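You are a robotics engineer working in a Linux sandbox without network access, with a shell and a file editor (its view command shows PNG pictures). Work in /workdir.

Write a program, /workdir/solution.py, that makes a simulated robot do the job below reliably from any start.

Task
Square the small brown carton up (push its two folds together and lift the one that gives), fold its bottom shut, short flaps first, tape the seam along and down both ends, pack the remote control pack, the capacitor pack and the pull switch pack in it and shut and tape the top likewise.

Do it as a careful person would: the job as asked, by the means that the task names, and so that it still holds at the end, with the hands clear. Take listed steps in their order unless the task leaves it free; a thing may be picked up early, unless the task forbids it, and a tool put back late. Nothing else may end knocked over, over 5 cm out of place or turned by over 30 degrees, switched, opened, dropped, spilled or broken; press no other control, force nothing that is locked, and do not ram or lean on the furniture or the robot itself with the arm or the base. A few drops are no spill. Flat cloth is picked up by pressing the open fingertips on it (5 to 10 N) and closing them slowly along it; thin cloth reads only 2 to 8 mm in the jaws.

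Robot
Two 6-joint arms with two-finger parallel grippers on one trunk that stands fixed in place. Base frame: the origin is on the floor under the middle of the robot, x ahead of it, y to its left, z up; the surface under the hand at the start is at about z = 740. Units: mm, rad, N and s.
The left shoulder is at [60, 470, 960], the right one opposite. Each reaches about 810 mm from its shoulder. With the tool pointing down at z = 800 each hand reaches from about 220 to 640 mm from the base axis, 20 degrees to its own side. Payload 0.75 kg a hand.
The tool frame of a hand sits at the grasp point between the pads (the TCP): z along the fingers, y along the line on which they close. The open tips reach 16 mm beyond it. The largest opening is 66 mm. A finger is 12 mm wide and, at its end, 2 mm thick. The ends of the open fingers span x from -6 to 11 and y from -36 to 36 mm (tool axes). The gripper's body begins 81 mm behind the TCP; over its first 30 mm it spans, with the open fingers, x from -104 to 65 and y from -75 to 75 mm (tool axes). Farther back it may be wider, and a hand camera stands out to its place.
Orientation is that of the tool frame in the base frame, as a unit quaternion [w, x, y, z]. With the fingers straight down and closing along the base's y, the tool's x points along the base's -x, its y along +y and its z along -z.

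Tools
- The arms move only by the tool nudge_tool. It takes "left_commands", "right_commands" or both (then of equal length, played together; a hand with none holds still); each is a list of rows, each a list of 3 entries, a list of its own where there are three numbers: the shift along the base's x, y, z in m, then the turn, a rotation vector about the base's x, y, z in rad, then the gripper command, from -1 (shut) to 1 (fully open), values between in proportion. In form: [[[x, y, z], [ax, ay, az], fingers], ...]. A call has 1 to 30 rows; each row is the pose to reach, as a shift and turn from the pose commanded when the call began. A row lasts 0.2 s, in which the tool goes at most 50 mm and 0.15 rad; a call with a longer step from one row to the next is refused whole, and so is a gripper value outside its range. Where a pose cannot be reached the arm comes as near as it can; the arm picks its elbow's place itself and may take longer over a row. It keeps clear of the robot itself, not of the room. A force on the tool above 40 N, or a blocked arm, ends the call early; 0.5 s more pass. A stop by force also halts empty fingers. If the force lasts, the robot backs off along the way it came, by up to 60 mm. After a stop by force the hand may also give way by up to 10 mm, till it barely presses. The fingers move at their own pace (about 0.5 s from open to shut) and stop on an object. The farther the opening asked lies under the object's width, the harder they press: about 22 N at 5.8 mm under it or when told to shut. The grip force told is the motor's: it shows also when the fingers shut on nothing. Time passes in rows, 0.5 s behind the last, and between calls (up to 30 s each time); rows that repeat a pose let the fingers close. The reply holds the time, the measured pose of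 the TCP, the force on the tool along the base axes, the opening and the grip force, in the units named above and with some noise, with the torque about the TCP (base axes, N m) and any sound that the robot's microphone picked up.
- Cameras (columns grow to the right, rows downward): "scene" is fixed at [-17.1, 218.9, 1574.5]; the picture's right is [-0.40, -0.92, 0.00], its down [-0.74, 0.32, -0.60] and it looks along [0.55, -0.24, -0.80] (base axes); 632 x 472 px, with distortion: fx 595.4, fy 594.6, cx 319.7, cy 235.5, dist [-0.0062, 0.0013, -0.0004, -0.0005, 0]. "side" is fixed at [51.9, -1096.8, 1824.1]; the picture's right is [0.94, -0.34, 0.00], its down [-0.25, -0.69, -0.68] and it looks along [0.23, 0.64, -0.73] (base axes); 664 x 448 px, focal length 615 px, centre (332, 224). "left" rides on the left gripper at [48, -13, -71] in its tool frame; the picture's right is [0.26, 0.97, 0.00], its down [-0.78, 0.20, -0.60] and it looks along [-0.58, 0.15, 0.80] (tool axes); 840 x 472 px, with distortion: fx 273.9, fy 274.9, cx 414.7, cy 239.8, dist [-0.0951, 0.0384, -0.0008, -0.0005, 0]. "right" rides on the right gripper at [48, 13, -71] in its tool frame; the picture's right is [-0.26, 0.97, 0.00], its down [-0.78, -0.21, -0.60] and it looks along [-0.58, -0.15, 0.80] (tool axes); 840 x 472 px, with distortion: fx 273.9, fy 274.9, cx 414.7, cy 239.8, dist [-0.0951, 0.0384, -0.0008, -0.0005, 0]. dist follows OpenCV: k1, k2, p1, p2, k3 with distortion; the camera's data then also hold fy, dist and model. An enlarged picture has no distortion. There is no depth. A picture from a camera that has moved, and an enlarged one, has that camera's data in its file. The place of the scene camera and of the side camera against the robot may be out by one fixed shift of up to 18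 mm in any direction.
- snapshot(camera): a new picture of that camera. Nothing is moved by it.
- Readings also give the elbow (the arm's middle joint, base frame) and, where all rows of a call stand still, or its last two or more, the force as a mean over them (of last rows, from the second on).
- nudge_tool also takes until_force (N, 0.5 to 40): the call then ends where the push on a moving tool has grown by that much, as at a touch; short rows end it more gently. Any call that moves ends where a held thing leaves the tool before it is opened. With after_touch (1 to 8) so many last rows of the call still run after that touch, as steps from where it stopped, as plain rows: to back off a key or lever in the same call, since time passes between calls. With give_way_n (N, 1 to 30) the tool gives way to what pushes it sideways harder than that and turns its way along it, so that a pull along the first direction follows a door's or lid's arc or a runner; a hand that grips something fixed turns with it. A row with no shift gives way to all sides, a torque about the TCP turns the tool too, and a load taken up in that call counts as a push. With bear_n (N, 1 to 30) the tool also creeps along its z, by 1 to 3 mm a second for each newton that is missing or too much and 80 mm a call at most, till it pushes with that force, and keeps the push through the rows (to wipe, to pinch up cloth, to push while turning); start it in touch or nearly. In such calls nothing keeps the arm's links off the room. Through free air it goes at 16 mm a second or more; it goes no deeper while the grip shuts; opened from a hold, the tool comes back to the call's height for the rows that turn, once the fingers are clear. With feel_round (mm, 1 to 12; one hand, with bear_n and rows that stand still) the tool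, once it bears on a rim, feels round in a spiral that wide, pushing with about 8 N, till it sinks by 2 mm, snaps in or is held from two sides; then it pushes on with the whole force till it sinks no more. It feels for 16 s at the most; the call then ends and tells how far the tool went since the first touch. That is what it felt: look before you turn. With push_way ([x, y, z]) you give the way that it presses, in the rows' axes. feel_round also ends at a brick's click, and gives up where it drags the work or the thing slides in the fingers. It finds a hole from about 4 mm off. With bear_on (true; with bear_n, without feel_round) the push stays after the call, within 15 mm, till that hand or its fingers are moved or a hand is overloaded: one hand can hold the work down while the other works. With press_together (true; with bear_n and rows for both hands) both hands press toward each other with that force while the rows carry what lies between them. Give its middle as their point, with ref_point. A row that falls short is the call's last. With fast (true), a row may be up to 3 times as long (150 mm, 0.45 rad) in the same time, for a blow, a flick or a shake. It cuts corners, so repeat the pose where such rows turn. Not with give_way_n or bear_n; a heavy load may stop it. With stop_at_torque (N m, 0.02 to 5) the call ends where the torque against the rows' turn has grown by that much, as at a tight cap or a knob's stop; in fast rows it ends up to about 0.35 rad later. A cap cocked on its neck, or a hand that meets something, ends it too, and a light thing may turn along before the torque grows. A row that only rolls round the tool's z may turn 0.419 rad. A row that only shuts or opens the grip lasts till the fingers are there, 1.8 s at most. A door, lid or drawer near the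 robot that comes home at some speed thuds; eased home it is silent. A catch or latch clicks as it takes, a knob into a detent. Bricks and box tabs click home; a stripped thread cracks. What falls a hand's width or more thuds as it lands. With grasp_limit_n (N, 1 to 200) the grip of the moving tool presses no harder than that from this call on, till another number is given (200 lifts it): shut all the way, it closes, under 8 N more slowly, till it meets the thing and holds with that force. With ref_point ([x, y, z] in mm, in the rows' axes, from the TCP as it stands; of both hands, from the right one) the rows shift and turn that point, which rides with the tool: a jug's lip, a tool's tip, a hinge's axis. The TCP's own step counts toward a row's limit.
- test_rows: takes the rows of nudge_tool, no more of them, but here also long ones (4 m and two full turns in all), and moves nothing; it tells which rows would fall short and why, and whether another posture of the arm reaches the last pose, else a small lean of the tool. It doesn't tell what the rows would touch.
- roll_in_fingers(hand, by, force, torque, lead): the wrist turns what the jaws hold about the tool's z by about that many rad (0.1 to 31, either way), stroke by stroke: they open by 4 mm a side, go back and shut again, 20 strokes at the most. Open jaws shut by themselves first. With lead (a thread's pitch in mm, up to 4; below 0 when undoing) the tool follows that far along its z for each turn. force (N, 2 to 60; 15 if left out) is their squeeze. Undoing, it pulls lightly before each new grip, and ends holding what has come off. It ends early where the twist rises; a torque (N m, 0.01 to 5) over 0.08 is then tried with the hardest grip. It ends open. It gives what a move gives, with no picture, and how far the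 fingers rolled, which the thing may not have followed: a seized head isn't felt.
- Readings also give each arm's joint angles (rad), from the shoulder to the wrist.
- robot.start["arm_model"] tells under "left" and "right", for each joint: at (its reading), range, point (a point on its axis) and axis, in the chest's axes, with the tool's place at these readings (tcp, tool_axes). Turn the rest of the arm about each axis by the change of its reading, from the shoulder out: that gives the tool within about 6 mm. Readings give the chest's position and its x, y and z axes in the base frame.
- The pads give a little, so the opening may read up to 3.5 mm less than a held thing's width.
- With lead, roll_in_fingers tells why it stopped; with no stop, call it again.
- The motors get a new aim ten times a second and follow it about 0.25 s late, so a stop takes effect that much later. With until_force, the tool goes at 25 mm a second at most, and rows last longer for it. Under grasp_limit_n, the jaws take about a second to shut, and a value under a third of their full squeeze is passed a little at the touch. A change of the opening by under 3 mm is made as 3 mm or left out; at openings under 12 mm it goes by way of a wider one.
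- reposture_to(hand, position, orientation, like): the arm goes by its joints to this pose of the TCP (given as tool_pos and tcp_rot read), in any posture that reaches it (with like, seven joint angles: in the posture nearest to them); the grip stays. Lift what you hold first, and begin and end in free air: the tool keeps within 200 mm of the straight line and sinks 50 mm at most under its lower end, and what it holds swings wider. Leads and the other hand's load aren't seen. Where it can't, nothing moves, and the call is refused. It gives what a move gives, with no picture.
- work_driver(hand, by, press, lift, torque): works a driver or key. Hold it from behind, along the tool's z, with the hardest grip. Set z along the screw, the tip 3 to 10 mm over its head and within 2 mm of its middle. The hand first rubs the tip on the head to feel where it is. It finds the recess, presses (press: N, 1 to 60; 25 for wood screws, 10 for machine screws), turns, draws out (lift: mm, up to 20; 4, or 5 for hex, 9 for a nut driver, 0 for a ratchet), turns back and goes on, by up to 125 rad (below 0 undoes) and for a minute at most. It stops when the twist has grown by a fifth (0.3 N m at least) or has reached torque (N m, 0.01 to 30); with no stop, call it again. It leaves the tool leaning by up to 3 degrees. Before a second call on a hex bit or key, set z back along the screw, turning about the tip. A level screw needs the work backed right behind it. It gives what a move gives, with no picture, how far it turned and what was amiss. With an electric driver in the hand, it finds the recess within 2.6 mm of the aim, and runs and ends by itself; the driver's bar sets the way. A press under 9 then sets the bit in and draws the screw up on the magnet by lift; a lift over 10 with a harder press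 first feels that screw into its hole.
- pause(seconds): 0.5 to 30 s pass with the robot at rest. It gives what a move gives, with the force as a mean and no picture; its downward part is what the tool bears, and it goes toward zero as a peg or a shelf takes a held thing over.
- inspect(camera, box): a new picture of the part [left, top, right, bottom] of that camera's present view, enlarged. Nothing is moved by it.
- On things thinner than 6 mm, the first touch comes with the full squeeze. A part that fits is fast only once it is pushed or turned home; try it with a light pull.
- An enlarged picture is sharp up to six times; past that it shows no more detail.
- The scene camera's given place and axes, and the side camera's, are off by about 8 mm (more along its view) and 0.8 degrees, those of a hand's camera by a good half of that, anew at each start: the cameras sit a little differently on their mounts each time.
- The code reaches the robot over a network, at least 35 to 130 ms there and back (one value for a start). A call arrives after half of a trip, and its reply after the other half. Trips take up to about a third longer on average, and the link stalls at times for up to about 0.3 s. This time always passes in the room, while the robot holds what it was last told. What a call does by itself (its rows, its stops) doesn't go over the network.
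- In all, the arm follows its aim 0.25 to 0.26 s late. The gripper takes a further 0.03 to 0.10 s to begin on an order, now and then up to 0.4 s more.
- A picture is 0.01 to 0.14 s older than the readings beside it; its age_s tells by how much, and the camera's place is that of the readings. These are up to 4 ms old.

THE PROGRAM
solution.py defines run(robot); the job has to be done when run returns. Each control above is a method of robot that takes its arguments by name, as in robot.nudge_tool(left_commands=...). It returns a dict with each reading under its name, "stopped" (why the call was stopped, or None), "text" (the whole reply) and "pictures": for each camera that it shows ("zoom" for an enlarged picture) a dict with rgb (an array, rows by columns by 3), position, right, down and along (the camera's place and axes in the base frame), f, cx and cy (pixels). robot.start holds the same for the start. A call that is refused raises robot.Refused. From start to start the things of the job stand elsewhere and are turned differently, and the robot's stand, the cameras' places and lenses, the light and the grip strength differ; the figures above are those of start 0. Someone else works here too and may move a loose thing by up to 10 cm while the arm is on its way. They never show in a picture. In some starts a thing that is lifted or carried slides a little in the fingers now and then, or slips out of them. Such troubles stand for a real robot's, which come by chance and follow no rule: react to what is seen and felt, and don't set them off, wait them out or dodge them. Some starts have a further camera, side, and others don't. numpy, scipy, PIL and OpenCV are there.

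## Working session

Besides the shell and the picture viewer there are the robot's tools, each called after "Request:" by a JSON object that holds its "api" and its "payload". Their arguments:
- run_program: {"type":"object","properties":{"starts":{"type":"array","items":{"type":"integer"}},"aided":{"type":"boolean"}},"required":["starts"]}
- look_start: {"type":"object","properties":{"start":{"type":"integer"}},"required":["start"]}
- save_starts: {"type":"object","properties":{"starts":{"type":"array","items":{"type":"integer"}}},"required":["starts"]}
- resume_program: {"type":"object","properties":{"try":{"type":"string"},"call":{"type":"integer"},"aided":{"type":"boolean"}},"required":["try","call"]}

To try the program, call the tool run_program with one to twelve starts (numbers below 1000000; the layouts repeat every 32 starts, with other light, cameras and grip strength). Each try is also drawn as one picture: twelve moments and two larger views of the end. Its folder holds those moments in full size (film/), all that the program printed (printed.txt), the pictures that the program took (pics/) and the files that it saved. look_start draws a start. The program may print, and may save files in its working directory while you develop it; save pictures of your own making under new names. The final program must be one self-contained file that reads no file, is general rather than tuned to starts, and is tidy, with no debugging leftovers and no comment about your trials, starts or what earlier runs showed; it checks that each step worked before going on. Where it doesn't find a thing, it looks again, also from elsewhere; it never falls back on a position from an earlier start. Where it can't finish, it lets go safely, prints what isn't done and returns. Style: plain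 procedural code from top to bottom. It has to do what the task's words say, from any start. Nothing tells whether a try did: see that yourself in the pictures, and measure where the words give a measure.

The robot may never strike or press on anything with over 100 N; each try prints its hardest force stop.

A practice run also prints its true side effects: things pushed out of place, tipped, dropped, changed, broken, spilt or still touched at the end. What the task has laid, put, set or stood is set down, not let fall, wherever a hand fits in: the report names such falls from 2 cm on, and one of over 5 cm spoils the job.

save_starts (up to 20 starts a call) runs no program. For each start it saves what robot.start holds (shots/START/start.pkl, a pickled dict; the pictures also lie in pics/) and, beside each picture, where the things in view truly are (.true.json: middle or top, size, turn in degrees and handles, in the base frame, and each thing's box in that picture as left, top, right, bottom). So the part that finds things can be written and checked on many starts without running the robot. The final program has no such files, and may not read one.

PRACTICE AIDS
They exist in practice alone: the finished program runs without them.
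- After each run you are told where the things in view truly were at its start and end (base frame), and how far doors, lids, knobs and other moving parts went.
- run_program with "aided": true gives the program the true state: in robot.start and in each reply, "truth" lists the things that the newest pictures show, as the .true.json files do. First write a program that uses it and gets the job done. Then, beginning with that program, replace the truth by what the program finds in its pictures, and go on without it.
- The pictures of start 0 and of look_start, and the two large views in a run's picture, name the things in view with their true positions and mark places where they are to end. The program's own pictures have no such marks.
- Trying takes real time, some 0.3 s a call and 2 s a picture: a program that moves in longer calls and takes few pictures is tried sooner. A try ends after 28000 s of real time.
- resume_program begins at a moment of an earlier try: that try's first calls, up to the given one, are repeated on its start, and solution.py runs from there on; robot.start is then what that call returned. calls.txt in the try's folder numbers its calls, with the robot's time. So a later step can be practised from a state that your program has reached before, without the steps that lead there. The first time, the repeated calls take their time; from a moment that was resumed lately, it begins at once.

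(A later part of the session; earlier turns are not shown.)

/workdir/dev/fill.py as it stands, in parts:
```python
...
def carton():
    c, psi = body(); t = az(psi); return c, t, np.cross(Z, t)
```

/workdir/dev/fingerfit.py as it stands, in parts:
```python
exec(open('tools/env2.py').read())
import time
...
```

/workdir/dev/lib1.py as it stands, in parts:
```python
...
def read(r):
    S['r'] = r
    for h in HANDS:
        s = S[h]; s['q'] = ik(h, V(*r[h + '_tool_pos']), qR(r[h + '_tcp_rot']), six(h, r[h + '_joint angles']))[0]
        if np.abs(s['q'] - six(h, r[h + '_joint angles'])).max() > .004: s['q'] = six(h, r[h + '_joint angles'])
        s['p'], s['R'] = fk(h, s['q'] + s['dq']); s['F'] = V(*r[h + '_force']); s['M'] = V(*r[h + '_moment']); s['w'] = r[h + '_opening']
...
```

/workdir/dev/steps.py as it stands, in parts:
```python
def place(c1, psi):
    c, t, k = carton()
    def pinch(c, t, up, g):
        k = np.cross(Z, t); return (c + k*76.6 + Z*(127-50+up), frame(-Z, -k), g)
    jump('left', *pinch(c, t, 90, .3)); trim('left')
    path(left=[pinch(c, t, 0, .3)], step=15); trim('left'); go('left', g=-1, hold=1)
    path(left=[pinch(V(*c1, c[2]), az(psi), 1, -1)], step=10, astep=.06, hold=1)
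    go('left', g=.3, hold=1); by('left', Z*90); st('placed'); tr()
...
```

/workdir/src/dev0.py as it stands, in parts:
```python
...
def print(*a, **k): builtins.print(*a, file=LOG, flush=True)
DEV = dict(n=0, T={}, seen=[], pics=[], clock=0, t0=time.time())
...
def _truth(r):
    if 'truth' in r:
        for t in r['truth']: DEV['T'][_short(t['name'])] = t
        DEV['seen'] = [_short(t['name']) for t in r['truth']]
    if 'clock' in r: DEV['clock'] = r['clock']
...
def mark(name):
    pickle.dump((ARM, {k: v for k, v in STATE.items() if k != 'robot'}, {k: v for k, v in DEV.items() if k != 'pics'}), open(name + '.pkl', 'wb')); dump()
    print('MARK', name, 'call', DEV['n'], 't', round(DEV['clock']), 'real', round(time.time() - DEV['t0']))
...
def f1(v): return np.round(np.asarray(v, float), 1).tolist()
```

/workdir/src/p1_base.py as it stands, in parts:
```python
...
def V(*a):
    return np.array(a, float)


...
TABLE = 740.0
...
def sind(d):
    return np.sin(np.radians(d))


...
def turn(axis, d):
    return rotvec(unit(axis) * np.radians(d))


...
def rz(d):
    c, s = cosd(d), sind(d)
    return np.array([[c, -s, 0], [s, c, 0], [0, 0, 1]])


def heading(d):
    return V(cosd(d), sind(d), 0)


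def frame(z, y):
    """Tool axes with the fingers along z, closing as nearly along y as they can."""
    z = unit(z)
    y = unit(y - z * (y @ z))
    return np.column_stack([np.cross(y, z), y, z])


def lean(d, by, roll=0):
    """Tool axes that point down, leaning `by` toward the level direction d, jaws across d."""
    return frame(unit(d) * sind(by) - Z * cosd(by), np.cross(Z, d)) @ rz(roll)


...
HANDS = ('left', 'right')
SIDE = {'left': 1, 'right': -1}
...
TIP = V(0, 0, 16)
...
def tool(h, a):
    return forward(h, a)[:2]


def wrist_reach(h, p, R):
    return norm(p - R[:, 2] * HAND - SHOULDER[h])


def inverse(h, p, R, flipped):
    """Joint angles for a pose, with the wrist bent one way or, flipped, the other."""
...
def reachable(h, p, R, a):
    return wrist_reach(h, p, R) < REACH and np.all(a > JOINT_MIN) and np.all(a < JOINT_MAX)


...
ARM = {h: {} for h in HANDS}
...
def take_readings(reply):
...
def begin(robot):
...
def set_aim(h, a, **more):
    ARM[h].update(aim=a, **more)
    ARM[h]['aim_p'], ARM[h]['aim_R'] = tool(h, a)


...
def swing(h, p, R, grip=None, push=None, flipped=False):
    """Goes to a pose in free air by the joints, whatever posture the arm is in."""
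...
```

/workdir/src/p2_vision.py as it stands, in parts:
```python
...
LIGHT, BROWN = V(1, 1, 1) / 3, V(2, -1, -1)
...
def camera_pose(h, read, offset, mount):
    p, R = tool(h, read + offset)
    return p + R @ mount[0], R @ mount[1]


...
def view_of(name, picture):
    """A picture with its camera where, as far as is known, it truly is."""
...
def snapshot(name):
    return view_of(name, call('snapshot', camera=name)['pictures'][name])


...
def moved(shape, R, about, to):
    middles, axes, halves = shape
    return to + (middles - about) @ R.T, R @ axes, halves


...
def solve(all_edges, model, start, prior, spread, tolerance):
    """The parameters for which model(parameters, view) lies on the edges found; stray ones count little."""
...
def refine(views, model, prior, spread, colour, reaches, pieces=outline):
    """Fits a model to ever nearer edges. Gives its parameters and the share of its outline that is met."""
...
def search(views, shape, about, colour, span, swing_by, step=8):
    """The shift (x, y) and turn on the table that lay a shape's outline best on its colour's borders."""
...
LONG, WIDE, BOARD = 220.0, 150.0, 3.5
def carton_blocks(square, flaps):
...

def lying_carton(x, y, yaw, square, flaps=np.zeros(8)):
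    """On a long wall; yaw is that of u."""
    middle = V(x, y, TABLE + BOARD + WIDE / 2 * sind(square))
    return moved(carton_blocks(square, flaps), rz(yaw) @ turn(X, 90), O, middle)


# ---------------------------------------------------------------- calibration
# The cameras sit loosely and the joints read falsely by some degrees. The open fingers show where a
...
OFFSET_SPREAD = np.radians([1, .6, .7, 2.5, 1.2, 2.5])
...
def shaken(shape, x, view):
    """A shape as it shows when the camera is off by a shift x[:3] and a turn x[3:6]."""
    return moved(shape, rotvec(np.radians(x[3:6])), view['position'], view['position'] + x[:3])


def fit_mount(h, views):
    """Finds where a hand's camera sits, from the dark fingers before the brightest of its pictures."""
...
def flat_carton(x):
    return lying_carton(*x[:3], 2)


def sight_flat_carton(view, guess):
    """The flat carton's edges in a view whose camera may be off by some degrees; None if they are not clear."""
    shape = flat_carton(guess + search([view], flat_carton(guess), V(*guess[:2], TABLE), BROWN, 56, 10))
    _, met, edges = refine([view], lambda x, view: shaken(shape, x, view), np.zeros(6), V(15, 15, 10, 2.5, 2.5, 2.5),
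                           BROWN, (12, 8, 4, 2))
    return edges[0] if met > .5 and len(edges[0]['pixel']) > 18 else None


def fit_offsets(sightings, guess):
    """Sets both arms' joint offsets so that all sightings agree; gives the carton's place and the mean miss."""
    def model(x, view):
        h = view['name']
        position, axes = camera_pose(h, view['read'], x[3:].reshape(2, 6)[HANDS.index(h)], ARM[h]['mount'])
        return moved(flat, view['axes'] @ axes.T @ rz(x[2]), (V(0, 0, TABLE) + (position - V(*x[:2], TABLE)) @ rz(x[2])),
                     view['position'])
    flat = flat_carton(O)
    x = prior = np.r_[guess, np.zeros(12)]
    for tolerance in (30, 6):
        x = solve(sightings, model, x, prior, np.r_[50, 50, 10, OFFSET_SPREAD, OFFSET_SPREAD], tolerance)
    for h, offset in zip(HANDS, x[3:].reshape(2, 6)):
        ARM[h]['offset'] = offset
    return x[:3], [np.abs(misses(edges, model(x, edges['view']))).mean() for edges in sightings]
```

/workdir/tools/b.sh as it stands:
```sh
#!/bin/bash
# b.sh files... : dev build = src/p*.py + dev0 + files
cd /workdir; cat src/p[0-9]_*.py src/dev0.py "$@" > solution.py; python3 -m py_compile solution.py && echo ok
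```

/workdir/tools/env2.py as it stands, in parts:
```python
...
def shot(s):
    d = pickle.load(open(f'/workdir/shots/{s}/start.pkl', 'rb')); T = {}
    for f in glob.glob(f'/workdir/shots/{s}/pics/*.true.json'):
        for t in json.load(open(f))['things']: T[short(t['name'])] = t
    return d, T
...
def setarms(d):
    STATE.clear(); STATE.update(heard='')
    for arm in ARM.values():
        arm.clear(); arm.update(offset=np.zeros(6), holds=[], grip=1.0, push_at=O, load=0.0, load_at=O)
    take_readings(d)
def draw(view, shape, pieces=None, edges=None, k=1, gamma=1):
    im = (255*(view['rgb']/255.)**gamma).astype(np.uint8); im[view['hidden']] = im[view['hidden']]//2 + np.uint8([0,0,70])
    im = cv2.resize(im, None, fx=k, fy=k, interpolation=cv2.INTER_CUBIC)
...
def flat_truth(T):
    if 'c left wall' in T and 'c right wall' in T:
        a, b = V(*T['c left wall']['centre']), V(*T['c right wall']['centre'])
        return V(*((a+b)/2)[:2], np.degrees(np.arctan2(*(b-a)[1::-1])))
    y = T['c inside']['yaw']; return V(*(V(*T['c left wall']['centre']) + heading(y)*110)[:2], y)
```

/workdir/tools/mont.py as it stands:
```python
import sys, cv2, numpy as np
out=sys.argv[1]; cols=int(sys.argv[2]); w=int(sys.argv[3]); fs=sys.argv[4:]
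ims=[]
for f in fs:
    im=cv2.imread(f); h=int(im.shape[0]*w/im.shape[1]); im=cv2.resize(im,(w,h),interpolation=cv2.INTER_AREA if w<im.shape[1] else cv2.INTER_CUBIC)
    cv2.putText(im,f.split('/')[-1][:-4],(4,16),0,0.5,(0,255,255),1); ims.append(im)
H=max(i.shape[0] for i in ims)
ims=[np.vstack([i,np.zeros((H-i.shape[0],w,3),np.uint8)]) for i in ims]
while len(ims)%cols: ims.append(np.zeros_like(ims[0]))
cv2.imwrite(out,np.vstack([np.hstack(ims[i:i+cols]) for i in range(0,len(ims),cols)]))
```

```bash
cd /workdir; python3 - <<'E'
s=open('src/p2_vision.py').read()
i=s.index("def lying_carton"); j=s.index("# ---------------------------------------------------------------- calibration")
s=s[:i]+'''def carton_at(x, y, yaw, square=90, flaps=(0, 0, 0, 0), standing=False, other_end=0):
    """A state of the carton. yaw is that of its long walls, counted toward the left.

    It lies on a long wall with `flaps` toward the robot, or stands with them on top.
    """
    height = (52.3 if other_end else 126) if standing else BOARD + WIDE / 2 * sind(square)
    middle, along = V(x, y, TABLE + height), heading(yaw)
    axes = rz(yaw + 180) @ turn(X, 0 if standing else 90)
    return dict(fit=V(x, y, yaw, square, *flaps), kind=(standing, other_end), middle=middle, yaw=yaw, along=along,
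                across=np.cross(Z, along), square=square, flaps=V(*flaps),
                shape=moved(carton_blocks(square, [*flaps] + [other_end] * 4), axes, O, middle))


def carton_like(carton, fit):
    return carton_at(*fit[:4], fit[4:], *carton['kind'])


'''+s[j:]
s=s.replace("return lying_carton(*x[:3], 2)","return carton_at(*x[:3], 2)['shape']")
i=s.index("def sight_flat_carton"); j=s.index("def fit_offsets")
s=s[:i]+'''def sight_flat_carton(view, guess, rough):
    """The flat carton's edges in a view whose camera may be well off (rough) or a little; None if unclear."""
    if rough:
        guess = guess + search([view], flat_carton(guess), V(*guess[:2], TABLE), BROWN, 64, 12)
    shape = flat_carton(guess)
    spread, reaches = (V(15, 15, 10, 2.5, 2.5, 2.5), (12, 8, 4, 2)) if rough else (V(2, 2, 2, .3, .3, .3), (3, 2))
    _, met, edges = refine([view], lambda x, view: shaken(shape, x, view), np.zeros(6), spread, BROWN, reaches)
    view['features'].clear()
    return edges[0] if met > .5 and len(edges[0]['pixel']) > 18 else None


'''+s[j:]
i=s.index("def fit_offsets")
s=s[:i]+'''def fit_offsets(sightings, guess):
    """Sets both arms' joint offsets so that all sightings agree; gives the carton's place."""
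    def model(x, view):
        h = view['name']
        position, axes = camera_pose(h, view['read'], x[3:].reshape(2, 6)[HANDS.index(h)], ARM[h]['mount'])
        return moved(flat, view['axes'] @ axes.T @ rz(x[2]), (position - V(*x[:2], 0)) @ rz(x[2]), view['position'])
    flat = flat_carton(O)
    x = prior = np.r_[guess, np.zeros(12)]
    for tolerance in (30, 5):
        x = solve(sightings, model, x, prior, np.r_[50, 50, 10, OFFSET_SPREAD, OFFSET_SPREAD], tolerance)
    for h, offset in zip(HANDS, x[3:].reshape(2, 6)):
        set_aim(h, ARM[h]['aim'] + offset - ARM[h]['offset'], offset=offset)
        ARM[h]['p'], ARM[h]['R'] = tool(h, ARM[h]['read'] + offset)
    return x[:3]


def place_views(views):
    for view in views:
        h = view['name']
        view['position'], view['axes'] = camera_pose(h, view['read'], ARM[h]['offset'], ARM[h]['mount'])


def calibrate_from(views, guess):
    """Calibrates on these views of the flat carton; gives its place, or None if they do not agree."""
    for h in HANDS:
        fit_mount(h, [view for view in views if view['name'] == h])
    for rough in (True, True, False, False):
        place_views(views)
        sightings = [edges for view in views if (edges := sight_flat_carton(view, guess, rough))]
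        if min(sum(edges['view']['name'] == h for edges in sightings) for h in HANDS) < (3 if rough else 5):
            return None
        guess = fit_offsets(sightings, guess)
    place_views(views)
    return guess
'''
open('src/p2_vision.py','w').write(s)
s=open('tools/env2.py').read()
s=s.replace("np.degrees(np.arctan2(*(b-a)[1::-1])))","np.degrees(np.arctan2(*(a-b)[1::-1])))").replace("heading(y)*110)[:2], y)","heading(y)*110)[:2], y+180)")
s=s.replace("    take_readings(d)\n","    take_readings(d)\n    for h in HANDS: set_aim(h, ARM[h]['read'])\n")
open('tools/env2.py','w').write(s)
E
cat > src/p3_steps.py <<'E'

# ---------------------------------------------------------------- looking

# Where a camera goes to see the flat carton: x, y toward its own side, z, its picture's up, wrist flipped.
CALIBRATION_POSES = [(362, 227, 1062, 158, False), (238, 22, 1117, 177, False), (350, 210, 960, 100, False),
                     (490, 187, 1107, -39, False), (279, -38, 1111, 12, False), (297, 50, 1057, 8, True),
                     (426, 190, 1023, 71, True), (330, 300, 1110, 90, False)]


def aim_camera(h, eye, target, up, above=18):
    """The tool pose that puts the hand's camera at `eye` with the target above its axis, clear of the fingers."""
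    position, axes = ARM[h]['mount']
    R = frame(target - eye, -up) @ turn(X, -above) @ axes.T
    return eye - R @ position, R


def look_from(h, eye, target, up, flipped=False):
    swing(h, *aim_camera(h, eye, target, up), grip=1, flipped=flipped)
    return snapshot(h)
E
cat > src/x2.py <<'E'
def run(robot):
    begin(robot); _truth(robot.start); T = DEV['T']
    for h in HANDS: view_of(h, robot.start['pictures'][h])
    park = lambda h: swing(h, V(300, SIDE[h] * 430, 1040), lean(X, 0), 1)
    for h in HANDS: park(h)
    cen = V(380, 20, 745); views = []
    for h in HANDS:
        s = SIDE[h]
        for x, y, z, up, fl in CALIBRATION_POSES:
            try: views.append(look_from(h, V(x, s * y, z), cen, heading(-s * up), fl))
            except (RuntimeError, robot.Refused) as e: print(h, x, y, e)
        for eye, tg, up in ((((330, 330, 1080), (400, 350, 770), -X), ((400, 420, 1050), (400, 350, 770), Y)) if s > 0 else (((400, -250, 1100), (550, -180, 760), -X), ((450, -120, 1050), (550, -180, 760), -X))):
            try: look_from(h, V(*eye), V(*tg), up)
            except (RuntimeError, robot.Refused) as e: print(h, eye, e)
        park(h)
    mark('a')
    g = V(380, 20, 90); g = g + search(views[:1], flat_carton(g), cen, BROWN, 160, 40, 12)
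    print(g, calibrate_from(views, g), [f1(np.degrees(ARM[h]['offset'])) for h in HANDS])
    import resource; print(resource.getrusage(resource.RUSAGE_SELF).ru_maxrss // 1024, 'MB', time.process_time(), time.time() - DEV['t0'])
E
tools/b.sh src/x2.py; cat > /tmp/a.py <<'E'
exec(open('tools/env2.py').read())
d,T=shot(24); setarms(d)
for h in HANDS:
    view_of(h,d['pictures'][h]); s=SIDE[h]
    for x,y,z,up,fl in CALIBRATION_POSES:
        p,R=aim_camera(h,V(x,s*y,z),V(380,20,745),heading(-s*up)); a=inverse(h,p,R,fl); print(h,np.round(p),np.round(np.degrees(a)),reachable(h,p,R,a),round(wrist_reach(h,p,R)))
    for eye, tg, up in ((((330, 330, 1080), (400, 350, 770), -X), ((400, 420, 1050), (400, 350, 770), Y)) if s > 0 else (((400, -250, 1100), (550, -180, 760), -X), ((450, -120, 1050), (550, -180, 760), -X))):
        p,R=aim_camera(h,V(*eye),V(*tg),up); a=inverse(h,p,R,False); print(h,np.round(p),np.round(np.degrees(a)),reachable(h,p,R,a),round(wrist_reach(h,p,R)))
E
python3 /tmp/a.py
```

```text
ok
left [390. 189. 990.] [-23.  14.  95. -43.  76.  -9.] True 450
left [ 291.   22. 1049.] [-63.  30.  49.   2.  99. -51.] True 573
left [367. 174. 883.] [-22.  18. 125. -86.  53. -10.] True 332
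left [ 449.  142. 1046.] [-36.  26.  56. -11.  90. 120.] True 560
left [ 277.  -19. 1027.] [-78.  33.  54.  33.  89. 133.] True 563
left [294.  46. 971.] [ -73.   15.   94. -145.  -57.  -67.] True 454
left [404. 167. 943.] [-24.  13. 110. 120. -51.  91.] True 394
left [ 342.  270. 1030.] [ -7. -12. 127. -62.  67. -51.] True 324
left [ 373.  334. 1005.] [-24.   2.  99.   1.  86.  -9.] True 438
left [399. 376. 976.] [-18.   2. 104.   4.  75.  86.] True 417
right [ 389. -182.  993.] [22. 14. 96. 48. 75.  4.] True 446
right [ 291.  -16. 1048.] [62. 26. 56.  2. 91. 51.] True 561
right [ 366. -166.  887.] [ 22.  21. 124.  91.  58.   5.] True 333
right [ 450. -136. 1049.] [  35.   24.   60.   15.   86. -122.] True 552
right [ 278.   28. 1025.] [  78.   31.   58.  -33.   82. -129.] True 555
right [294. -34. 972.] [ 72.  14.  97. 144. -50.  71.] True 445
right [ 404. -159.  945.] [  24.   13.  112. -111.  -51.  -96.] True 385
right [ 341. -264. 1032.] [  7. -11. 128.  66.  67.  48.] True 319
right [ 456. -237. 1035.] [27. 13. 79.  8. 79. 12.] True 504
right [ 500. -134.  980.] [ 40.  58.  11. -10. 118.  22.] False 618
```

```bash
cd /workdir; sed -i 's/((450, -120, 1050), (550, -180, 760), -X)/((390, -160, 1000), (550, -180, 760), -X)/' src/x2.py; tools/b.sh src/x2.py
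```

```text
ok
```

Request:
{"api": "run_program", "payload": {"starts": [0,6,11,14,19,23], "aided": true}}

```text
start 0: the program ran to its end; ended at 60 s after 45 calls; force stops 0; side effects: none; picture: runs/066_start0/film.png
truly, at the start (base frame, mm): small brown carton middle [415.0, 64.0, 742.0], turned -75.0 degrees; remote control pack middle [645.0, -129.0, 755.0], turned -82.0 degrees; small brown carton inside top [372.0, 52.0, 818.0], turned -75.0 degrees; capacitor pack middle [635.0, -303.0, 759.0], turned -115.0 degrees; pull switch pack middle [533.0, -262.0, 757.0], turned -92.0 degrees; small brown carton left bottom flap middle [324.0, 76.0, 748.0], turned to 0.0 degrees (shut 90.0, open 0.0); small brown carton left wall middle [406.0, 98.0, 748.0], turned to 2.0 degrees (shut 90.0, open 0.0); small brown carton front bottom flap middle [329.0, 41.0, 742.0], turned to 0.0 degrees (shut 90.0, open 0.0); small brown carton left top flap middle [488.0, 119.0, 748.0], turned to 0.0 degrees (shut 90.0, open 0.0); small brown carton front top flap middle [500.0, 87.0, 742.0], turned to 0.0 degrees (shut 90.0, open 0.0); small brown carton back bottom flap middle [368.0, -104.0, 751.0], turned to 0.0 degrees (shut 90.0, open 0.0); small brown carton back wall middle [453.0, -81.0, 751.0], turned to 178.0 degrees (shut 90.0, open 0.0); small brown carton right bottom flap middle [380.0, -137.0, 744.0], turned to -0.0 degrees (shut 90.0, open 0.0); small brown carton right wall middle [463.0, -115.0, 744.0], turned to 2.0 degrees (shut 90.0, open 0.0); red tape gun middle [422.0, 311.0, 769.0], turned 9.0 degrees; small brown carton back top flap middle [539.0, -58.0, 751.0], turned to 0.0 degrees (shut 90.0, open 0.0)
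truly, at the end (base frame, mm): small brown carton middle [415.0, 64.0, 742.0], turned -75.0 degrees; remote control pack middle [645.0, -129.0, 755.0], turned -82.0 degrees; small brown carton inside top [372.0, 52.0, 818.0], turned -75.0 degrees; capacitor pack middle [635.0, -303.0, 759.0], turned -115.0 degrees; pull switch pack middle [533.0, -262.0, 757.0], turned -92.0 degrees; red tape gun middle [422.0, 311.0, 769.0], turned 9.0 degrees; teal t-shirt middle [480.0, 680.0, 762.0], its own corners (two of the hem, then the upper outer ends) [[429.0, 657.0, 743.0], [484.0, 686.0, 742.0], [512.0, 618.0, 741.0], [436.0, 795.0, 741.0]], the middle of its top edge [525.0, 715.0, 742.0], 22% lying open; small brown carton right bottom flap middle [380.0, -137.0, 744.0], turned to -0.0 degrees (shut 90.0, open 0.0); small brown carton back bottom flap middle [368.0, -104.0, 751.0], turned to 0.0 degrees (shut 90.0, open 0.0)
truly, parts that move: small brown carton left bottom flap turns from 90 (shut) to 0 (open) degrees: 0 at the start, 0 to 0 on the way, 0 at the end; small brown carton left wall turns from 90 (shut) to 0 (open) degrees: 2 at the start, 2 to 2 on the way, 2 at the end; small brown carton front bottom flap turns from 90 (shut) to 0 (open) degrees: 0 at the start, 0 to 0 on the way, 0 at the end; small brown carton left top flap turns from 90 (shut) to 0 (open) degrees: 0 at the start, 0 to 0 on the way, 0 at the end; small brown carton front top flap turns from 90 (shut) to 0 (open) degrees: 0 at the start, 0 to 0 on the way, 0 at the end; small brown carton back bottom flap turns from 90 (shut) to 0 (open) degrees: 0 at the start, 0 to 0 on the way, 0 at the end; small brown carton back wall turns from 90 (shut) to 0 (open) degrees: 178 at the start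, 178 to 178 on the way, 178 at the end; small brown carton right bottom flap turns from 90 (shut) to 0 (open) degrees: -0 at the start, -0 to -0 on the way, -0 at the end

start 6: the program ran to its end; ended at 57 s after 44 calls; force stops 0; side effects: none; picture: runs/066_start6/film.png
truly, at the start (base frame, mm): small brown carton middle [320.0, 8.0, 742.0], turned -109.0 degrees; remote control pack middle [526.0, -18.0, 755.0], turned -98.0 degrees; small brown carton inside top [277.0, 22.0, 818.0], turned -109.0 degrees; capacitor pack middle [533.0, -184.0, 759.0], turned -85.0 degrees; pull switch pack middle [440.0, -215.0, 757.0], turned -111.0 degrees; small brown carton left wall middle [331.0, 42.0, 748.0], turned to 2.0 degrees (shut 90.0, open 0.0); small brown carton left top flap middle [411.0, 15.0, 748.0], turned to 0.0 degrees (shut 90.0, open 0.0); small brown carton back top flap middle [356.0, -162.0, 751.0], turned to 0.0 degrees (shut 90.0, open 0.0); small brown carton right top flap middle [341.0, -194.0, 744.0], turned to -0.0 degrees (shut 90.0, open 0.0); small brown carton left bottom flap middle [250.0, 69.0, 748.0], turned to 0.0 degrees (shut 90.0, open 0.0); small brown carton front top flap middle [404.0, -20.0, 742.0], turned to 0.0 degrees (shut 90.0, open 0.0); small brown carton back wall middle [272.0, -134.0, 751.0], turned to 178.0 degrees (shut 90.0, open 0.0); red tape gun middle [356.0, 355.0, 769.0], turned 2.0 degrees; small brown carton front bottom flap middle [235.0, 37.0, 742.0], turned to 0.0 degrees (shut 90.0, open 0.0); small brown carton back bottom flap middle [188.0, -106.0, 751.0], turned to 0.0 degrees (shut 90.0, open 0.0); carton leaflet middle [701.0, 25.0, 873.0], turned -97.0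 degrees
truly, at the end (base frame, mm): small brown carton middle [320.0, 8.0, 742.0], turned -109.0 degrees; remote control pack middle [526.0, -18.0, 755.0], turned -98.0 degrees; small brown carton inside top [277.0, 22.0, 818.0], turned -109.0 degrees; capacitor pack middle [533.0, -184.0, 759.0], turned -85.0 degrees; pull switch pack middle [440.0, -215.0, 757.0], turned -111.0 degrees; red tape gun middle [356.0, 355.0, 769.0], turned 2.0 degrees; small brown carton right top flap middle [341.0, -194.0, 744.0], turned to -0.0 degrees (shut 90.0, open 0.0); blue plug middle [554.0, -458.0, 746.0], turned 179.0 degrees; small brown carton right wall middle [261.0, -167.0, 744.0], turned to 2.0 degrees (shut 90.0, open 0.0); small brown carton back top flap middle [356.0, -162.0, 751.0], turned to 0.0 degrees (shut 90.0, open 0.0); green plug middle [590.0, -458.0, 746.0], turned 179.0 degrees; small brown carton back wall middle [272.0, -134.0, 751.0], turned to 178.0 degrees (shut 90.0, open 0.0); teal t-shirt middle [380.0, 730.0, 762.0], its own corners (two of the hem, then the upper outer ends) [[329.0, 707.0, 743.0], [384.0, 736.0, 742.0], [412.0, 668.0, 741.0], [336.0, 845.0, 741.0]], the middle of its top edge [425.0, 765.0, 742.0], 22% lying open; red plug middle [626.0, -458.0, 746.0], turned 179.0 degrees; small brown carton back bottom flap middle [188.0, -106.0, 751.0], turned to 0.0 degrees (shut 90.0, open 0.0)
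truly, parts that move: small brown carton left wall turns from 90 (shut) to 0 (open) degrees: 2 at the start, 2 to 2 on the way, 2 at the end; small brown carton left top flap turns from 90 (shut) to 0 (open) degrees: 0 at the start, 0 to 0 on the way, 0 at the end; small brown carton back top flap turns from 90 (shut) to 0 (open) degrees: 0 at the start, 0 to 0 on the way, 0 at the end; small brown carton right top flap turns from 90 (shut) to 0 (open) degrees: -0 at the start, -0 to -0 on the way, -0 at the end; small brown carton left bottom flap turns from 90 (shut) to 0 (open) degrees: 0 at the start, 0 to 0 on the way, 0 at the end; small brown carton front top flap turns from 90 (shut) to 0 (open) degrees: 0 at the start, 0 to 0 on the way, 0 at the end; small brown carton back wall turns from 90 (shut) to 0 (open) degrees: 178 at the start, 178 to 178 on the way, 178 at the end; small brown carton front bottom flap turns from 90 (shut) to 0 (open) degrees: 0 at the start, 0 to 0 on the way, 0 at the end

start 11: the program ran to its end; ended at 67 s after 46 calls; force stops 0; side effects: none; picture: runs/066_start11/film.png
truly, at the start (base frame, mm): small brown carton middle [413.0, 215.0, 742.0], turned -91.0 degrees; remote control pack middle [607.0, 70.0, 755.0], turned -99.0 degrees; small brown carton inside top [369.0, 216.0, 818.0], turned -91.0 degrees; capacitor pack middle [608.0, -130.0, 759.0], turned -96.0 degrees; pull switch pack middle [509.0, -156.0, 757.0], turned -96.0 degrees; red tape gun middle [456.0, 459.0, 769.0], turned 9.0 degrees; small brown carton left top flap middle [499.0, 248.0, 748.0], turned to 0.0 degrees (shut 90.0, open 0.0); small brown carton left wall middle [414.0, 250.0, 748.0], turned to 2.0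 degrees (shut 90.0, open 0.0); small brown carton front top flap middle [502.0, 213.0, 742.0], turned to 0.0 degrees (shut 90.0, open 0.0); small brown carton left bottom flap middle [329.0, 252.0, 748.0], turned to 0.0 degrees (shut 90.0, open 0.0); small brown carton front bottom flap middle [324.0, 217.0, 742.0], turned to 0.0 degrees (shut 90.0, open 0.0); small brown carton back wall middle [410.0, 65.0, 751.0], turned to 178.0 degrees (shut 90.0, open 0.0); small brown carton back top flap middle [499.0, 63.0, 751.0], turned to 0.0 degrees (shut 90.0, open 0.0); small brown carton back bottom flap middle [321.0, 67.0, 751.0], turned to 0.0 degrees (shut 90.0, open 0.0); carton leaflet middle [784.0, 137.0, 873.0], turned -86.0 degrees; small brown carton right top flap middle [494.0, 28.0, 744.0], turned to -0.0 degrees (shut 90.0, open 0.0)
truly, at the end (base frame, mm): small brown carton middle [413.0, 215.0, 742.0], turned -91.0 degrees; remote control pack middle [607.0, 70.0, 755.0], turned -99.0 degrees; small brown carton inside top [369.0, 216.0, 818.0], turned -91.0 degrees; capacitor pack middle [608.0, -130.0, 759.0], turned -96.0 degrees; pull switch pack middle [509.0, -156.0, 757.0], turned -96.0 degrees; red tape gun middle [456.0, 459.0, 769.0], turned 9.0 degrees; small brown carton left bottom flap middle [329.0, 252.0, 748.0], turned to 0.0 degrees (shut 90.0, open 0.0); small brown carton left wall middle [414.0, 250.0, 748.0], turned to 2.0 degrees (shut 90.0, open 0.0); small brown carton front bottom flap middle [324.0, 217.0, 742.0], turned to 0.0 degrees (shut 90.0, open 0.0); small brown carton left top flap middle [499.0, 248.0, 748.0], turned to 0.0 degrees (shut 90.0, open 0.0); small brown carton front top flap middle [502.0, 213.0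, 742.0], turned to 0.0 degrees (shut 90.0, open 0.0)
truly, parts that move: small brown carton left top flap turns from 90 (shut) to 0 (open) degrees: 0 at the start, 0 to 0 on the way, 0 at the end; small brown carton left wall turns from 90 (shut) to 0 (open) degrees: 2 at the start, 2 to 2 on the way, 2 at the end; small brown carton front top flap turns from 90 (shut) to 0 (open) degrees: 0 at the start, 0 to 0 on the way, 0 at the end; small brown carton left bottom flap turns from 90 (shut) to 0 (open) degrees: 0 at the start, 0 to 0 on the way, 0 at the end; small brown carton front bottom flap turns from 90 (shut) to 0 (open) degrees: 0 at the start, 0 to 0 on the way, 0 at the end; small brown carton back wall turns from 90 (shut) to 0 (open) degrees: 178 at the start, 178 to 178 on the way, 178 at the end; small brown carton back top flap turns from 90 (shut) to 0 (open) degrees: 0 at the start, 0 to 0 on the way, 0 at the end; small brown carton back bottom flap turns from 90 (shut) to 0 (open) degrees: 0 at the start, 0 to 0 on the way, 0 at the end

start 14: the program ran to its end; ended at 66 s after 46 calls; force stops 0; side effects: none; picture: runs/066_start14/film.png
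truly, at the start (base frame, mm): remote control pack middle [494.0, -55.0, 755.0], turned -92.0 degrees; small brown carton inside top [308.0, 140.0, 818.0], turned -106.0 degrees; capacitor pack middle [550.0, -231.0, 759.0], turned -118.0 degrees; pull switch pack middle [453.0, -231.0, 757.0], turned -88.0 degrees; small brown carton back top flap middle [396.0, -41.0, 751.0], turned to 0.0 degrees (shut 90.0, open 0.0); red tape gun middle [354.0, 345.0, 769.0], turned 0.0 degrees; small brown carton back wall middle [310.0, -17.0, 751.0], turned to 178.0 degrees (shut 90.0, open 0.0); small brown carton left wall middle [360.0, 161.0, 748.0], turned to 2.0 degrees (shut 90.0, open 0.0); small brown carton left top flap middle [442.0, 139.0, 748.0], turned to 0.0 degrees (shut 90.0, open 0.0); small brown carton left bottom flap middle [278.0, 184.0, 748.0], turned to 0.0 degrees (shut 90.0, open 0.0); small brown carton front top flap middle [436.0, 104.0, 742.0], turned to 0.0 degrees (shut 90.0, open 0.0); small brown carton right bottom flap middle [219.0, -28.0, 744.0], turned to -0.0 degrees (shut 90.0, open 0.0); small brown carton front bottom flap middle [265.0, 151.0, 742.0], turned to 0.0 degrees (shut 90.0, open 0.0); small brown carton back bottom flap middle [225.0, 7.0, 751.0], turned to 0.0 degrees (shut 90.0, open 0.0); carton leaflet middle [720.0, 42.0, 873.0], turned -86.0 degrees; blue plug middle [554.0, -458.0, 746.0], turned 179.0 degrees
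truly, at the end (base frame, mm): small brown carton middle [351.0, 128.0, 742.0], turned -106.0 degrees; remote control pack middle [494.0, -55.0, 755.0], turned -92.0 degrees; small brown carton inside top [308.0, 140.0, 818.0], turned -106.0 degrees; capacitor pack middle [550.0, -231.0, 759.0], turned -118.0 degrees; pull switch pack middle [453.0, -231.0, 757.0], turned -88.0 degrees; red tape gun middle [354.0, 345.0, 769.0], turned 0.0 degrees; small brown carton left bottom flap middle [278.0, 184.0, 748.0], turned to 0.0 degrees (shut 90.0, open 0.0); blue plug middle [554.0, -458.0, 746.0], turned 179.0 degrees; small brown carton left wall middle [360.0, 161.0, 748.0], turned to 2.0 degrees (shut 90.0, open 0.0); small brown carton front bottom flap middle [265.0, 151.0, 742.0], turned to 0.0 degrees (shut 90.0, open 0.0); green plug middle [590.0, -458.0, 746.0], turned 179.0 degrees; teal t-shirt middle [380.0, 730.0, 762.0], its own corners (two of the hem, then the upper outer ends) [[329.0, 707.0, 743.0], [384.0, 736.0, 742.0], [412.0, 668.0, 741.0], [336.0, 845.0, 741.0]], the middle of its top edge [425.0, 765.0, 742.0], 22% lying open; small brown carton left top flap middle [442.0, 139.0, 748.0], turned to 0.0 degrees (shut 90.0, open 0.0); red plug middle [626.0, -458.0, 746.0], turned 179.0 degrees
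truly, parts that move: small brown carton back top flap turns from 90 (shut) to 0 (open) degrees: 0 at the start, 0 to 0 on the way, 0 at the end; small brown carton back wall turns from 90 (shut) to 0 (open) degrees: 178 at the start, 178 to 178 on the way, 178 at the end; small brown carton left wall turns from 90 (shut) to 0 (open) degrees: 2 at the start, 2 to 2 on the way, 2 at the end; small brown carton left top flap turns from 90 (shut) to 0 (open) degrees: 0 at the start, 0 to 0 on the way, 0 at the end; small brown carton left bottom flap turns from 90 (shut) to 0 (open) degrees: 0 at the start, 0 to 0 on the way, 0 at the end; small brown carton front top flap turns from 90 (shut) to 0 (open) degrees: 0 at the start, 0 to 0 on the way, 0 at the end; small brown carton right bottom flap turns from 90 (shut) to 0 (open) degrees: -0 at the start, -0 to -0 on the way, -0 at the end; small brown carton front bottom flap turns from 90 (shut) to 0 (open) degrees: 0 at the start, 0 to 0 on the way, 0 at the end

start 19: the program ran to its end; ended at 68 s after 46 calls; force stops 0; side effects: none; picture: runs/066_start19/film.png
truly, at the start (base frame, mm): small brown carton middle [432.0, 70.0, 742.0], turned -120.0 degrees; remote control pack middle [653.0, -92.0, 755.0], turned -109.0 degrees; small brown carton inside top [393.0, 92.0, 818.0], turned -120.0 degrees; capacitor pack middle [623.0, -253.0, 759.0], turned -83.0 degrees; pull switch pack middle [515.0, -290.0, 757.0], turned -105.0 degrees; small brown carton right top flap middle [414.0, -133.0, 744.0], turned to -0.0 degrees (shut 90.0, open 0.0); small brown carton back top flap middle [435.0, -104.0, 751.0], turned to 0.0 degrees (shut 90.0, open 0.0); small brown carton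 left bottom flap middle [376.0, 142.0, 748.0], turned to 0.0 degrees (shut 90.0, open 0.0); small brown carton right wall middle [340.0, -91.0, 744.0], turned to 2.0 degrees (shut 90.0, open 0.0); small brown carton front bottom flap middle [355.0, 114.0, 742.0], turned to 0.0 degrees (shut 90.0, open 0.0); small brown carton back wall middle [358.0, -60.0, 751.0], turned to 178.0 degrees (shut 90.0, open 0.0); small brown carton left wall middle [449.0, 100.0, 748.0], turned to 2.0 degrees (shut 90.0, open 0.0); small brown carton right bottom flap middle [267.0, -49.0, 744.0], turned to -0.0 degrees (shut 90.0, open 0.0); small brown carton back bottom flap middle [281.0, -17.0, 751.0], turned to 0.0 degrees (shut 90.0, open 0.0); red tape gun middle [452.0, 322.0, 769.0], turned -5.0 degrees; small brown carton left top flap middle [523.0, 58.0, 748.0], turned to 0.0 degrees (shut 90.0, open 0.0)
truly, at the end (base frame, mm): small brown carton middle [432.0, 70.0, 742.0], turned -120.0 degrees; remote control pack middle [653.0, -92.0, 755.0], turned -109.0 degrees; small brown carton inside top [393.0, 92.0, 818.0], turned -120.0 degrees; capacitor pack middle [623.0, -253.0, 759.0], turned -83.0 degrees; pull switch pack middle [515.0, -290.0, 757.0], turned -105.0 degrees; red tape gun middle [452.0, 322.0, 769.0], turned -5.0 degrees; teal t-shirt middle [479.0, 680.0, 762.0], its own corners (two of the hem, then the upper outer ends) [[429.0, 657.0, 743.0], [483.0, 686.0, 742.0], [512.0, 618.0, 741.0], [436.0, 795.0, 741.0]], the middle of its top edge [525.0, 715.0, 742.0], 22% lying open; small brown carton left bottom flap middle [376.0, 142.0, 748.0], turned to 0.0 degrees (shut 90.0, open 0.0); small brown carton right top flap middle [414.0, -133.0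, 744.0], turned to -0.0 degrees (shut 90.0, open 0.0); small brown carton front bottom flap middle [355.0, 114.0, 742.0], turned to 0.0 degrees (shut 90.0, open 0.0)
truly, parts that move: small brown carton right top flap turns from 90 (shut) to 0 (open) degrees: -0 at the start, -0 to -0 on the way, -0 at the end; small brown carton back top flap turns from 90 (shut) to 0 (open) degrees: 0 at the start, 0 to 0 on the way, 0 at the end; small brown carton left bottom flap turns from 90 (shut) to 0 (open) degrees: 0 at the start, 0 to 0 on the way, 0 at the end; small brown carton right wall turns from 90 (shut) to 0 (open) degrees: 2 at the start, 2 to 2 on the way, 2 at the end; small brown carton front bottom flap turns from 90 (shut) to 0 (open) degrees: 0 at the start, 0 to 0 on the way, 0 at the end; small brown carton back wall turns from 90 (shut) to 0 (open) degrees: 178 at the start, 178 to 178 on the way, 178 at the end; small brown carton left wall turns from 90 (shut) to 0 (open) degrees: 2 at the start, 2 to 2 on the way, 2 at the end; small brown carton right bottom flap turns from 90 (shut) to 0 (open) degrees: -0 at the start, -0 to -0 on the way, -0 at the end

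start 23: the program ran to its end; ended at 68 s after 46 calls; force stops 0; side effects: none; picture: runs/066_start23/film.png
truly, at the start (base frame, mm): small brown carton middle [420.0, 36.0, 742.0], turned -103.0 degrees; remote control pack middle [575.0, -154.0, 755.0], turned -91.0 degrees; small brown carton inside top [377.0, 46.0, 818.0], turned -103.0 degrees; capacitor pack middle [573.0, -318.0, 759.0], turned -89.0 degrees; pull switch pack middle [469.0, -361.0, 757.0], turned -107.0 degrees; small brown carton left bottom flap middle [346.0, 90.0, 748.0], turned to 0.0 degrees (shut 90.0, open 0.0); small brown carton front bottom flap middle [334.0, 56.0, 742.0], turned to 0.0 degrees (shut 90.0, open 0.0); small brown carton left wall middle [429.0, 70.0, 748.0], turned to 2.0 degrees (shut 90.0, open 0.0); small brown carton back bottom flap middle [299.0, -89.0, 751.0], turned to 0.0 degrees (shut 90.0, open 0.0); small brown carton left top flap middle [511.0, 50.0, 748.0], turned to 0.0 degrees (shut 90.0, open 0.0); red tape gun middle [435.0, 244.0, 769.0], turned -2.0 degrees; small brown carton front top flap middle [507.0, 15.0, 742.0], turned to 0.0 degrees (shut 90.0, open 0.0); small brown carton back wall middle [386.0, -110.0, 751.0], turned to 178.0 degrees (shut 90.0, open 0.0); small brown carton right wall middle [378.0, -144.0, 744.0], turned to 2.0 degrees (shut 90.0, open 0.0); small brown carton right bottom flap middle [295.0, -125.0, 744.0], turned to -0.0 degrees (shut 90.0, open 0.0); small brown carton right top flap middle [460.0, -164.0, 744.0], turned to -0.0 degrees (shut 90.0, open 0.0)
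truly, at the end (base frame, mm): small brown carton middle [420.0, 36.0, 742.0], turned -103.0 degrees; remote control pack middle [575.0, -154.0, 755.0], turned -91.0 degrees; small brown carton inside top [377.0, 46.0, 818.0], turned -103.0 degrees; capacitor pack middle [573.0, -318.0, 759.0], turned -89.0 degrees; pull switch pack middle [469.0, -361.0, 757.0], turned -107.0 degrees; red tape gun middle [435.0, 244.0, 769.0], turned -2.0 degrees; teal t-shirt middle [429.0, 630.0, 762.0], its own corners (two of the hem, then the upper outer ends) [[379.0, 607.0, 743.0], [434.0, 636.0, 742.0], [462.0, 568.0, 741.0], [386.0, 745.0, 741.0]], the middle of its top edge [475.0, 665.0, 742.0], 22% lying open; small brown carton right wall middle [378.0, -144.0, 744.0], turned to 2.0 degrees (shut 90.0, open 0.0); small brown carton right bottom flap middle [295.0, -125.0, 744.0], turned to -0.0 degrees (shut 90.0, open 0.0); small brown carton right top flap middle [460.0, -164.0, 744.0], turned to -0.0 degrees (shut 90.0, open 0.0); small brown carton back wall middle [386.0, -110.0, 751.0], turned to 178.0 degrees (shut 90.0, open 0.0); blue plug middle [604.0, -558.0, 746.0], turned 179.0 degrees; small brown carton back bottom flap middle [299.0, -89.0, 751.0], turned to 0.0 degrees (shut 90.0, open 0.0)
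truly, parts that move: small brown carton left bottom flap turns from 90 (shut) to 0 (open) degrees: 0 at the start, 0 to 0 on the way, 0 at the end; small brown carton front bottom flap turns from 90 (shut) to 0 (open) degrees: 0 at the start, 0 to 0 on the way, 0 at the end; small brown carton left wall turns from 90 (shut) to 0 (open) degrees: 2 at the start, 2 to 2 on the way, 2 at the end; small brown carton back bottom flap turns from 90 (shut) to 0 (open) degrees: 0 at the start, 0 to 0 on the way, 0 at the end; small brown carton left top flap turns from 90 (shut) to 0 (open) degrees: 0 at the start, 0 to 0 on the way, 0 at the end; small brown carton front top flap turns from 90 (shut) to 0 (open) degrees: 0 at the start, 0 to 0 on the way, 0 at the end; small brown carton back wall turns from 90 (shut) to 0 (open) degrees: 178 at the start, 178 to 178 on the way, 178 at the end; small brown carton right wall turns from 90 (shut) to 0 (open) degrees: 2 at the start, 2 to 2 on the way, 2 at the end
```

```bash
cd /workdir; for s in 0 6 11 14 19 23; do echo $s; cat runs/066_start$s/log.txt | cut -c1-250; done; python3 - <<'E'
exec(open('tools/env2.py').read())
for s in (0,6,11,14,19,23): print(s, flat_truth(shot(s)[1]))
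print(shot(6)[1]['carton leaflet'])
E
python3 tools/mont.py view/a.png 4 440 $(ls runs/066_start14/pics/*.png | grep -v 000_ | tail -20)
```

```text
0
left 297 50 it found no way there; nothing moved
MARK a call 44 t 60 real 79
[428.   8. 102.] [437.52296178 -10.57235919 104.79898393] [[1.1, -0.3, 0.1, -3.3, -0.8, 0.6], [-0.6, -0.2, 0.1, 0.7, 0.0, -3.3]]
161 MB 5.088915131 83.72426629066467
6
left 297 50 it found no way there; nothing moved
left 426 190 it found no way there; nothing moved
MARK a call 42 t 57 real 82
[296. -52.  70.] [293.32761894 -65.03579252  72.22691458] [[0.3, -0.1, 0.2, -1.2, 0.9, -0.8], [0.1, -0.3, 0.2, -0.2, 0.7, -2.2]]
158 MB 4.842785388 86.32102560997009
11
MARK a call 46 t 67 real 87
[404. 128.  86.] [415.40124904 139.47535762  89.07462833] [[-0.2, 0.3, -0.4, 0.9, -0.6, -1.3], [0.7, 0.1, 0.1, -2.8, -0.6, -2.3]]
162 MB 5.601980894 91.57682585716248
14
MARK a call 46 t 66 real 90
[332.  56.  74.] [330.63460716  56.73648881  74.23802916] [[-0.1, -0.1, 0.1, -0.0, -0.2, 0.1], [0.4, 0.2, -0.6, -0.7, 0.5, -1.9]]
162 MB 5.317754405 94.75143504142761
19
MARK a call 46 t 68 real 92
[404.  -4.  58.] [399.36806113   7.73390822  60.00994713] [[-0.1, -0.0, -0.1, 1.2, -0.2, -0.8], [0.1, 0.2, -0.3, 0.7, -1.7, 2.5]]
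162 MB 5.448635337 96.61190629005432
23
MARK a call 46 t 68 real 90
[416. -28.  78.] [406.2255558  -36.90952248  77.15751647] [[1.0, -0.4, 0.1, -1.8, 1.0, 1.4], [0.2, 0.1, -0.5, -0.2, -0.4, -2.5]]
162 MB 5.671767587 94.99903988838196
0 [434.5   -8.5  104.98]
6 [295.19 -62.01  71.  ]
11 [412.08 140.02  89.  ]
14 [329.68  55.26  74.  ]
19 [394.5    4.5   60.29]
23 [403.5 -37.   76.6]
{'name': 'carton leaflet', 'centre': [701.0, 25.0, 873.0], 'size': [420.0, 193.0, 265.0], 'yaw': -97.0, 'tilt': 0, 'foot_top_z': [740.0, 1005.0], 'box': [-111, 264, 432, 653]}
```

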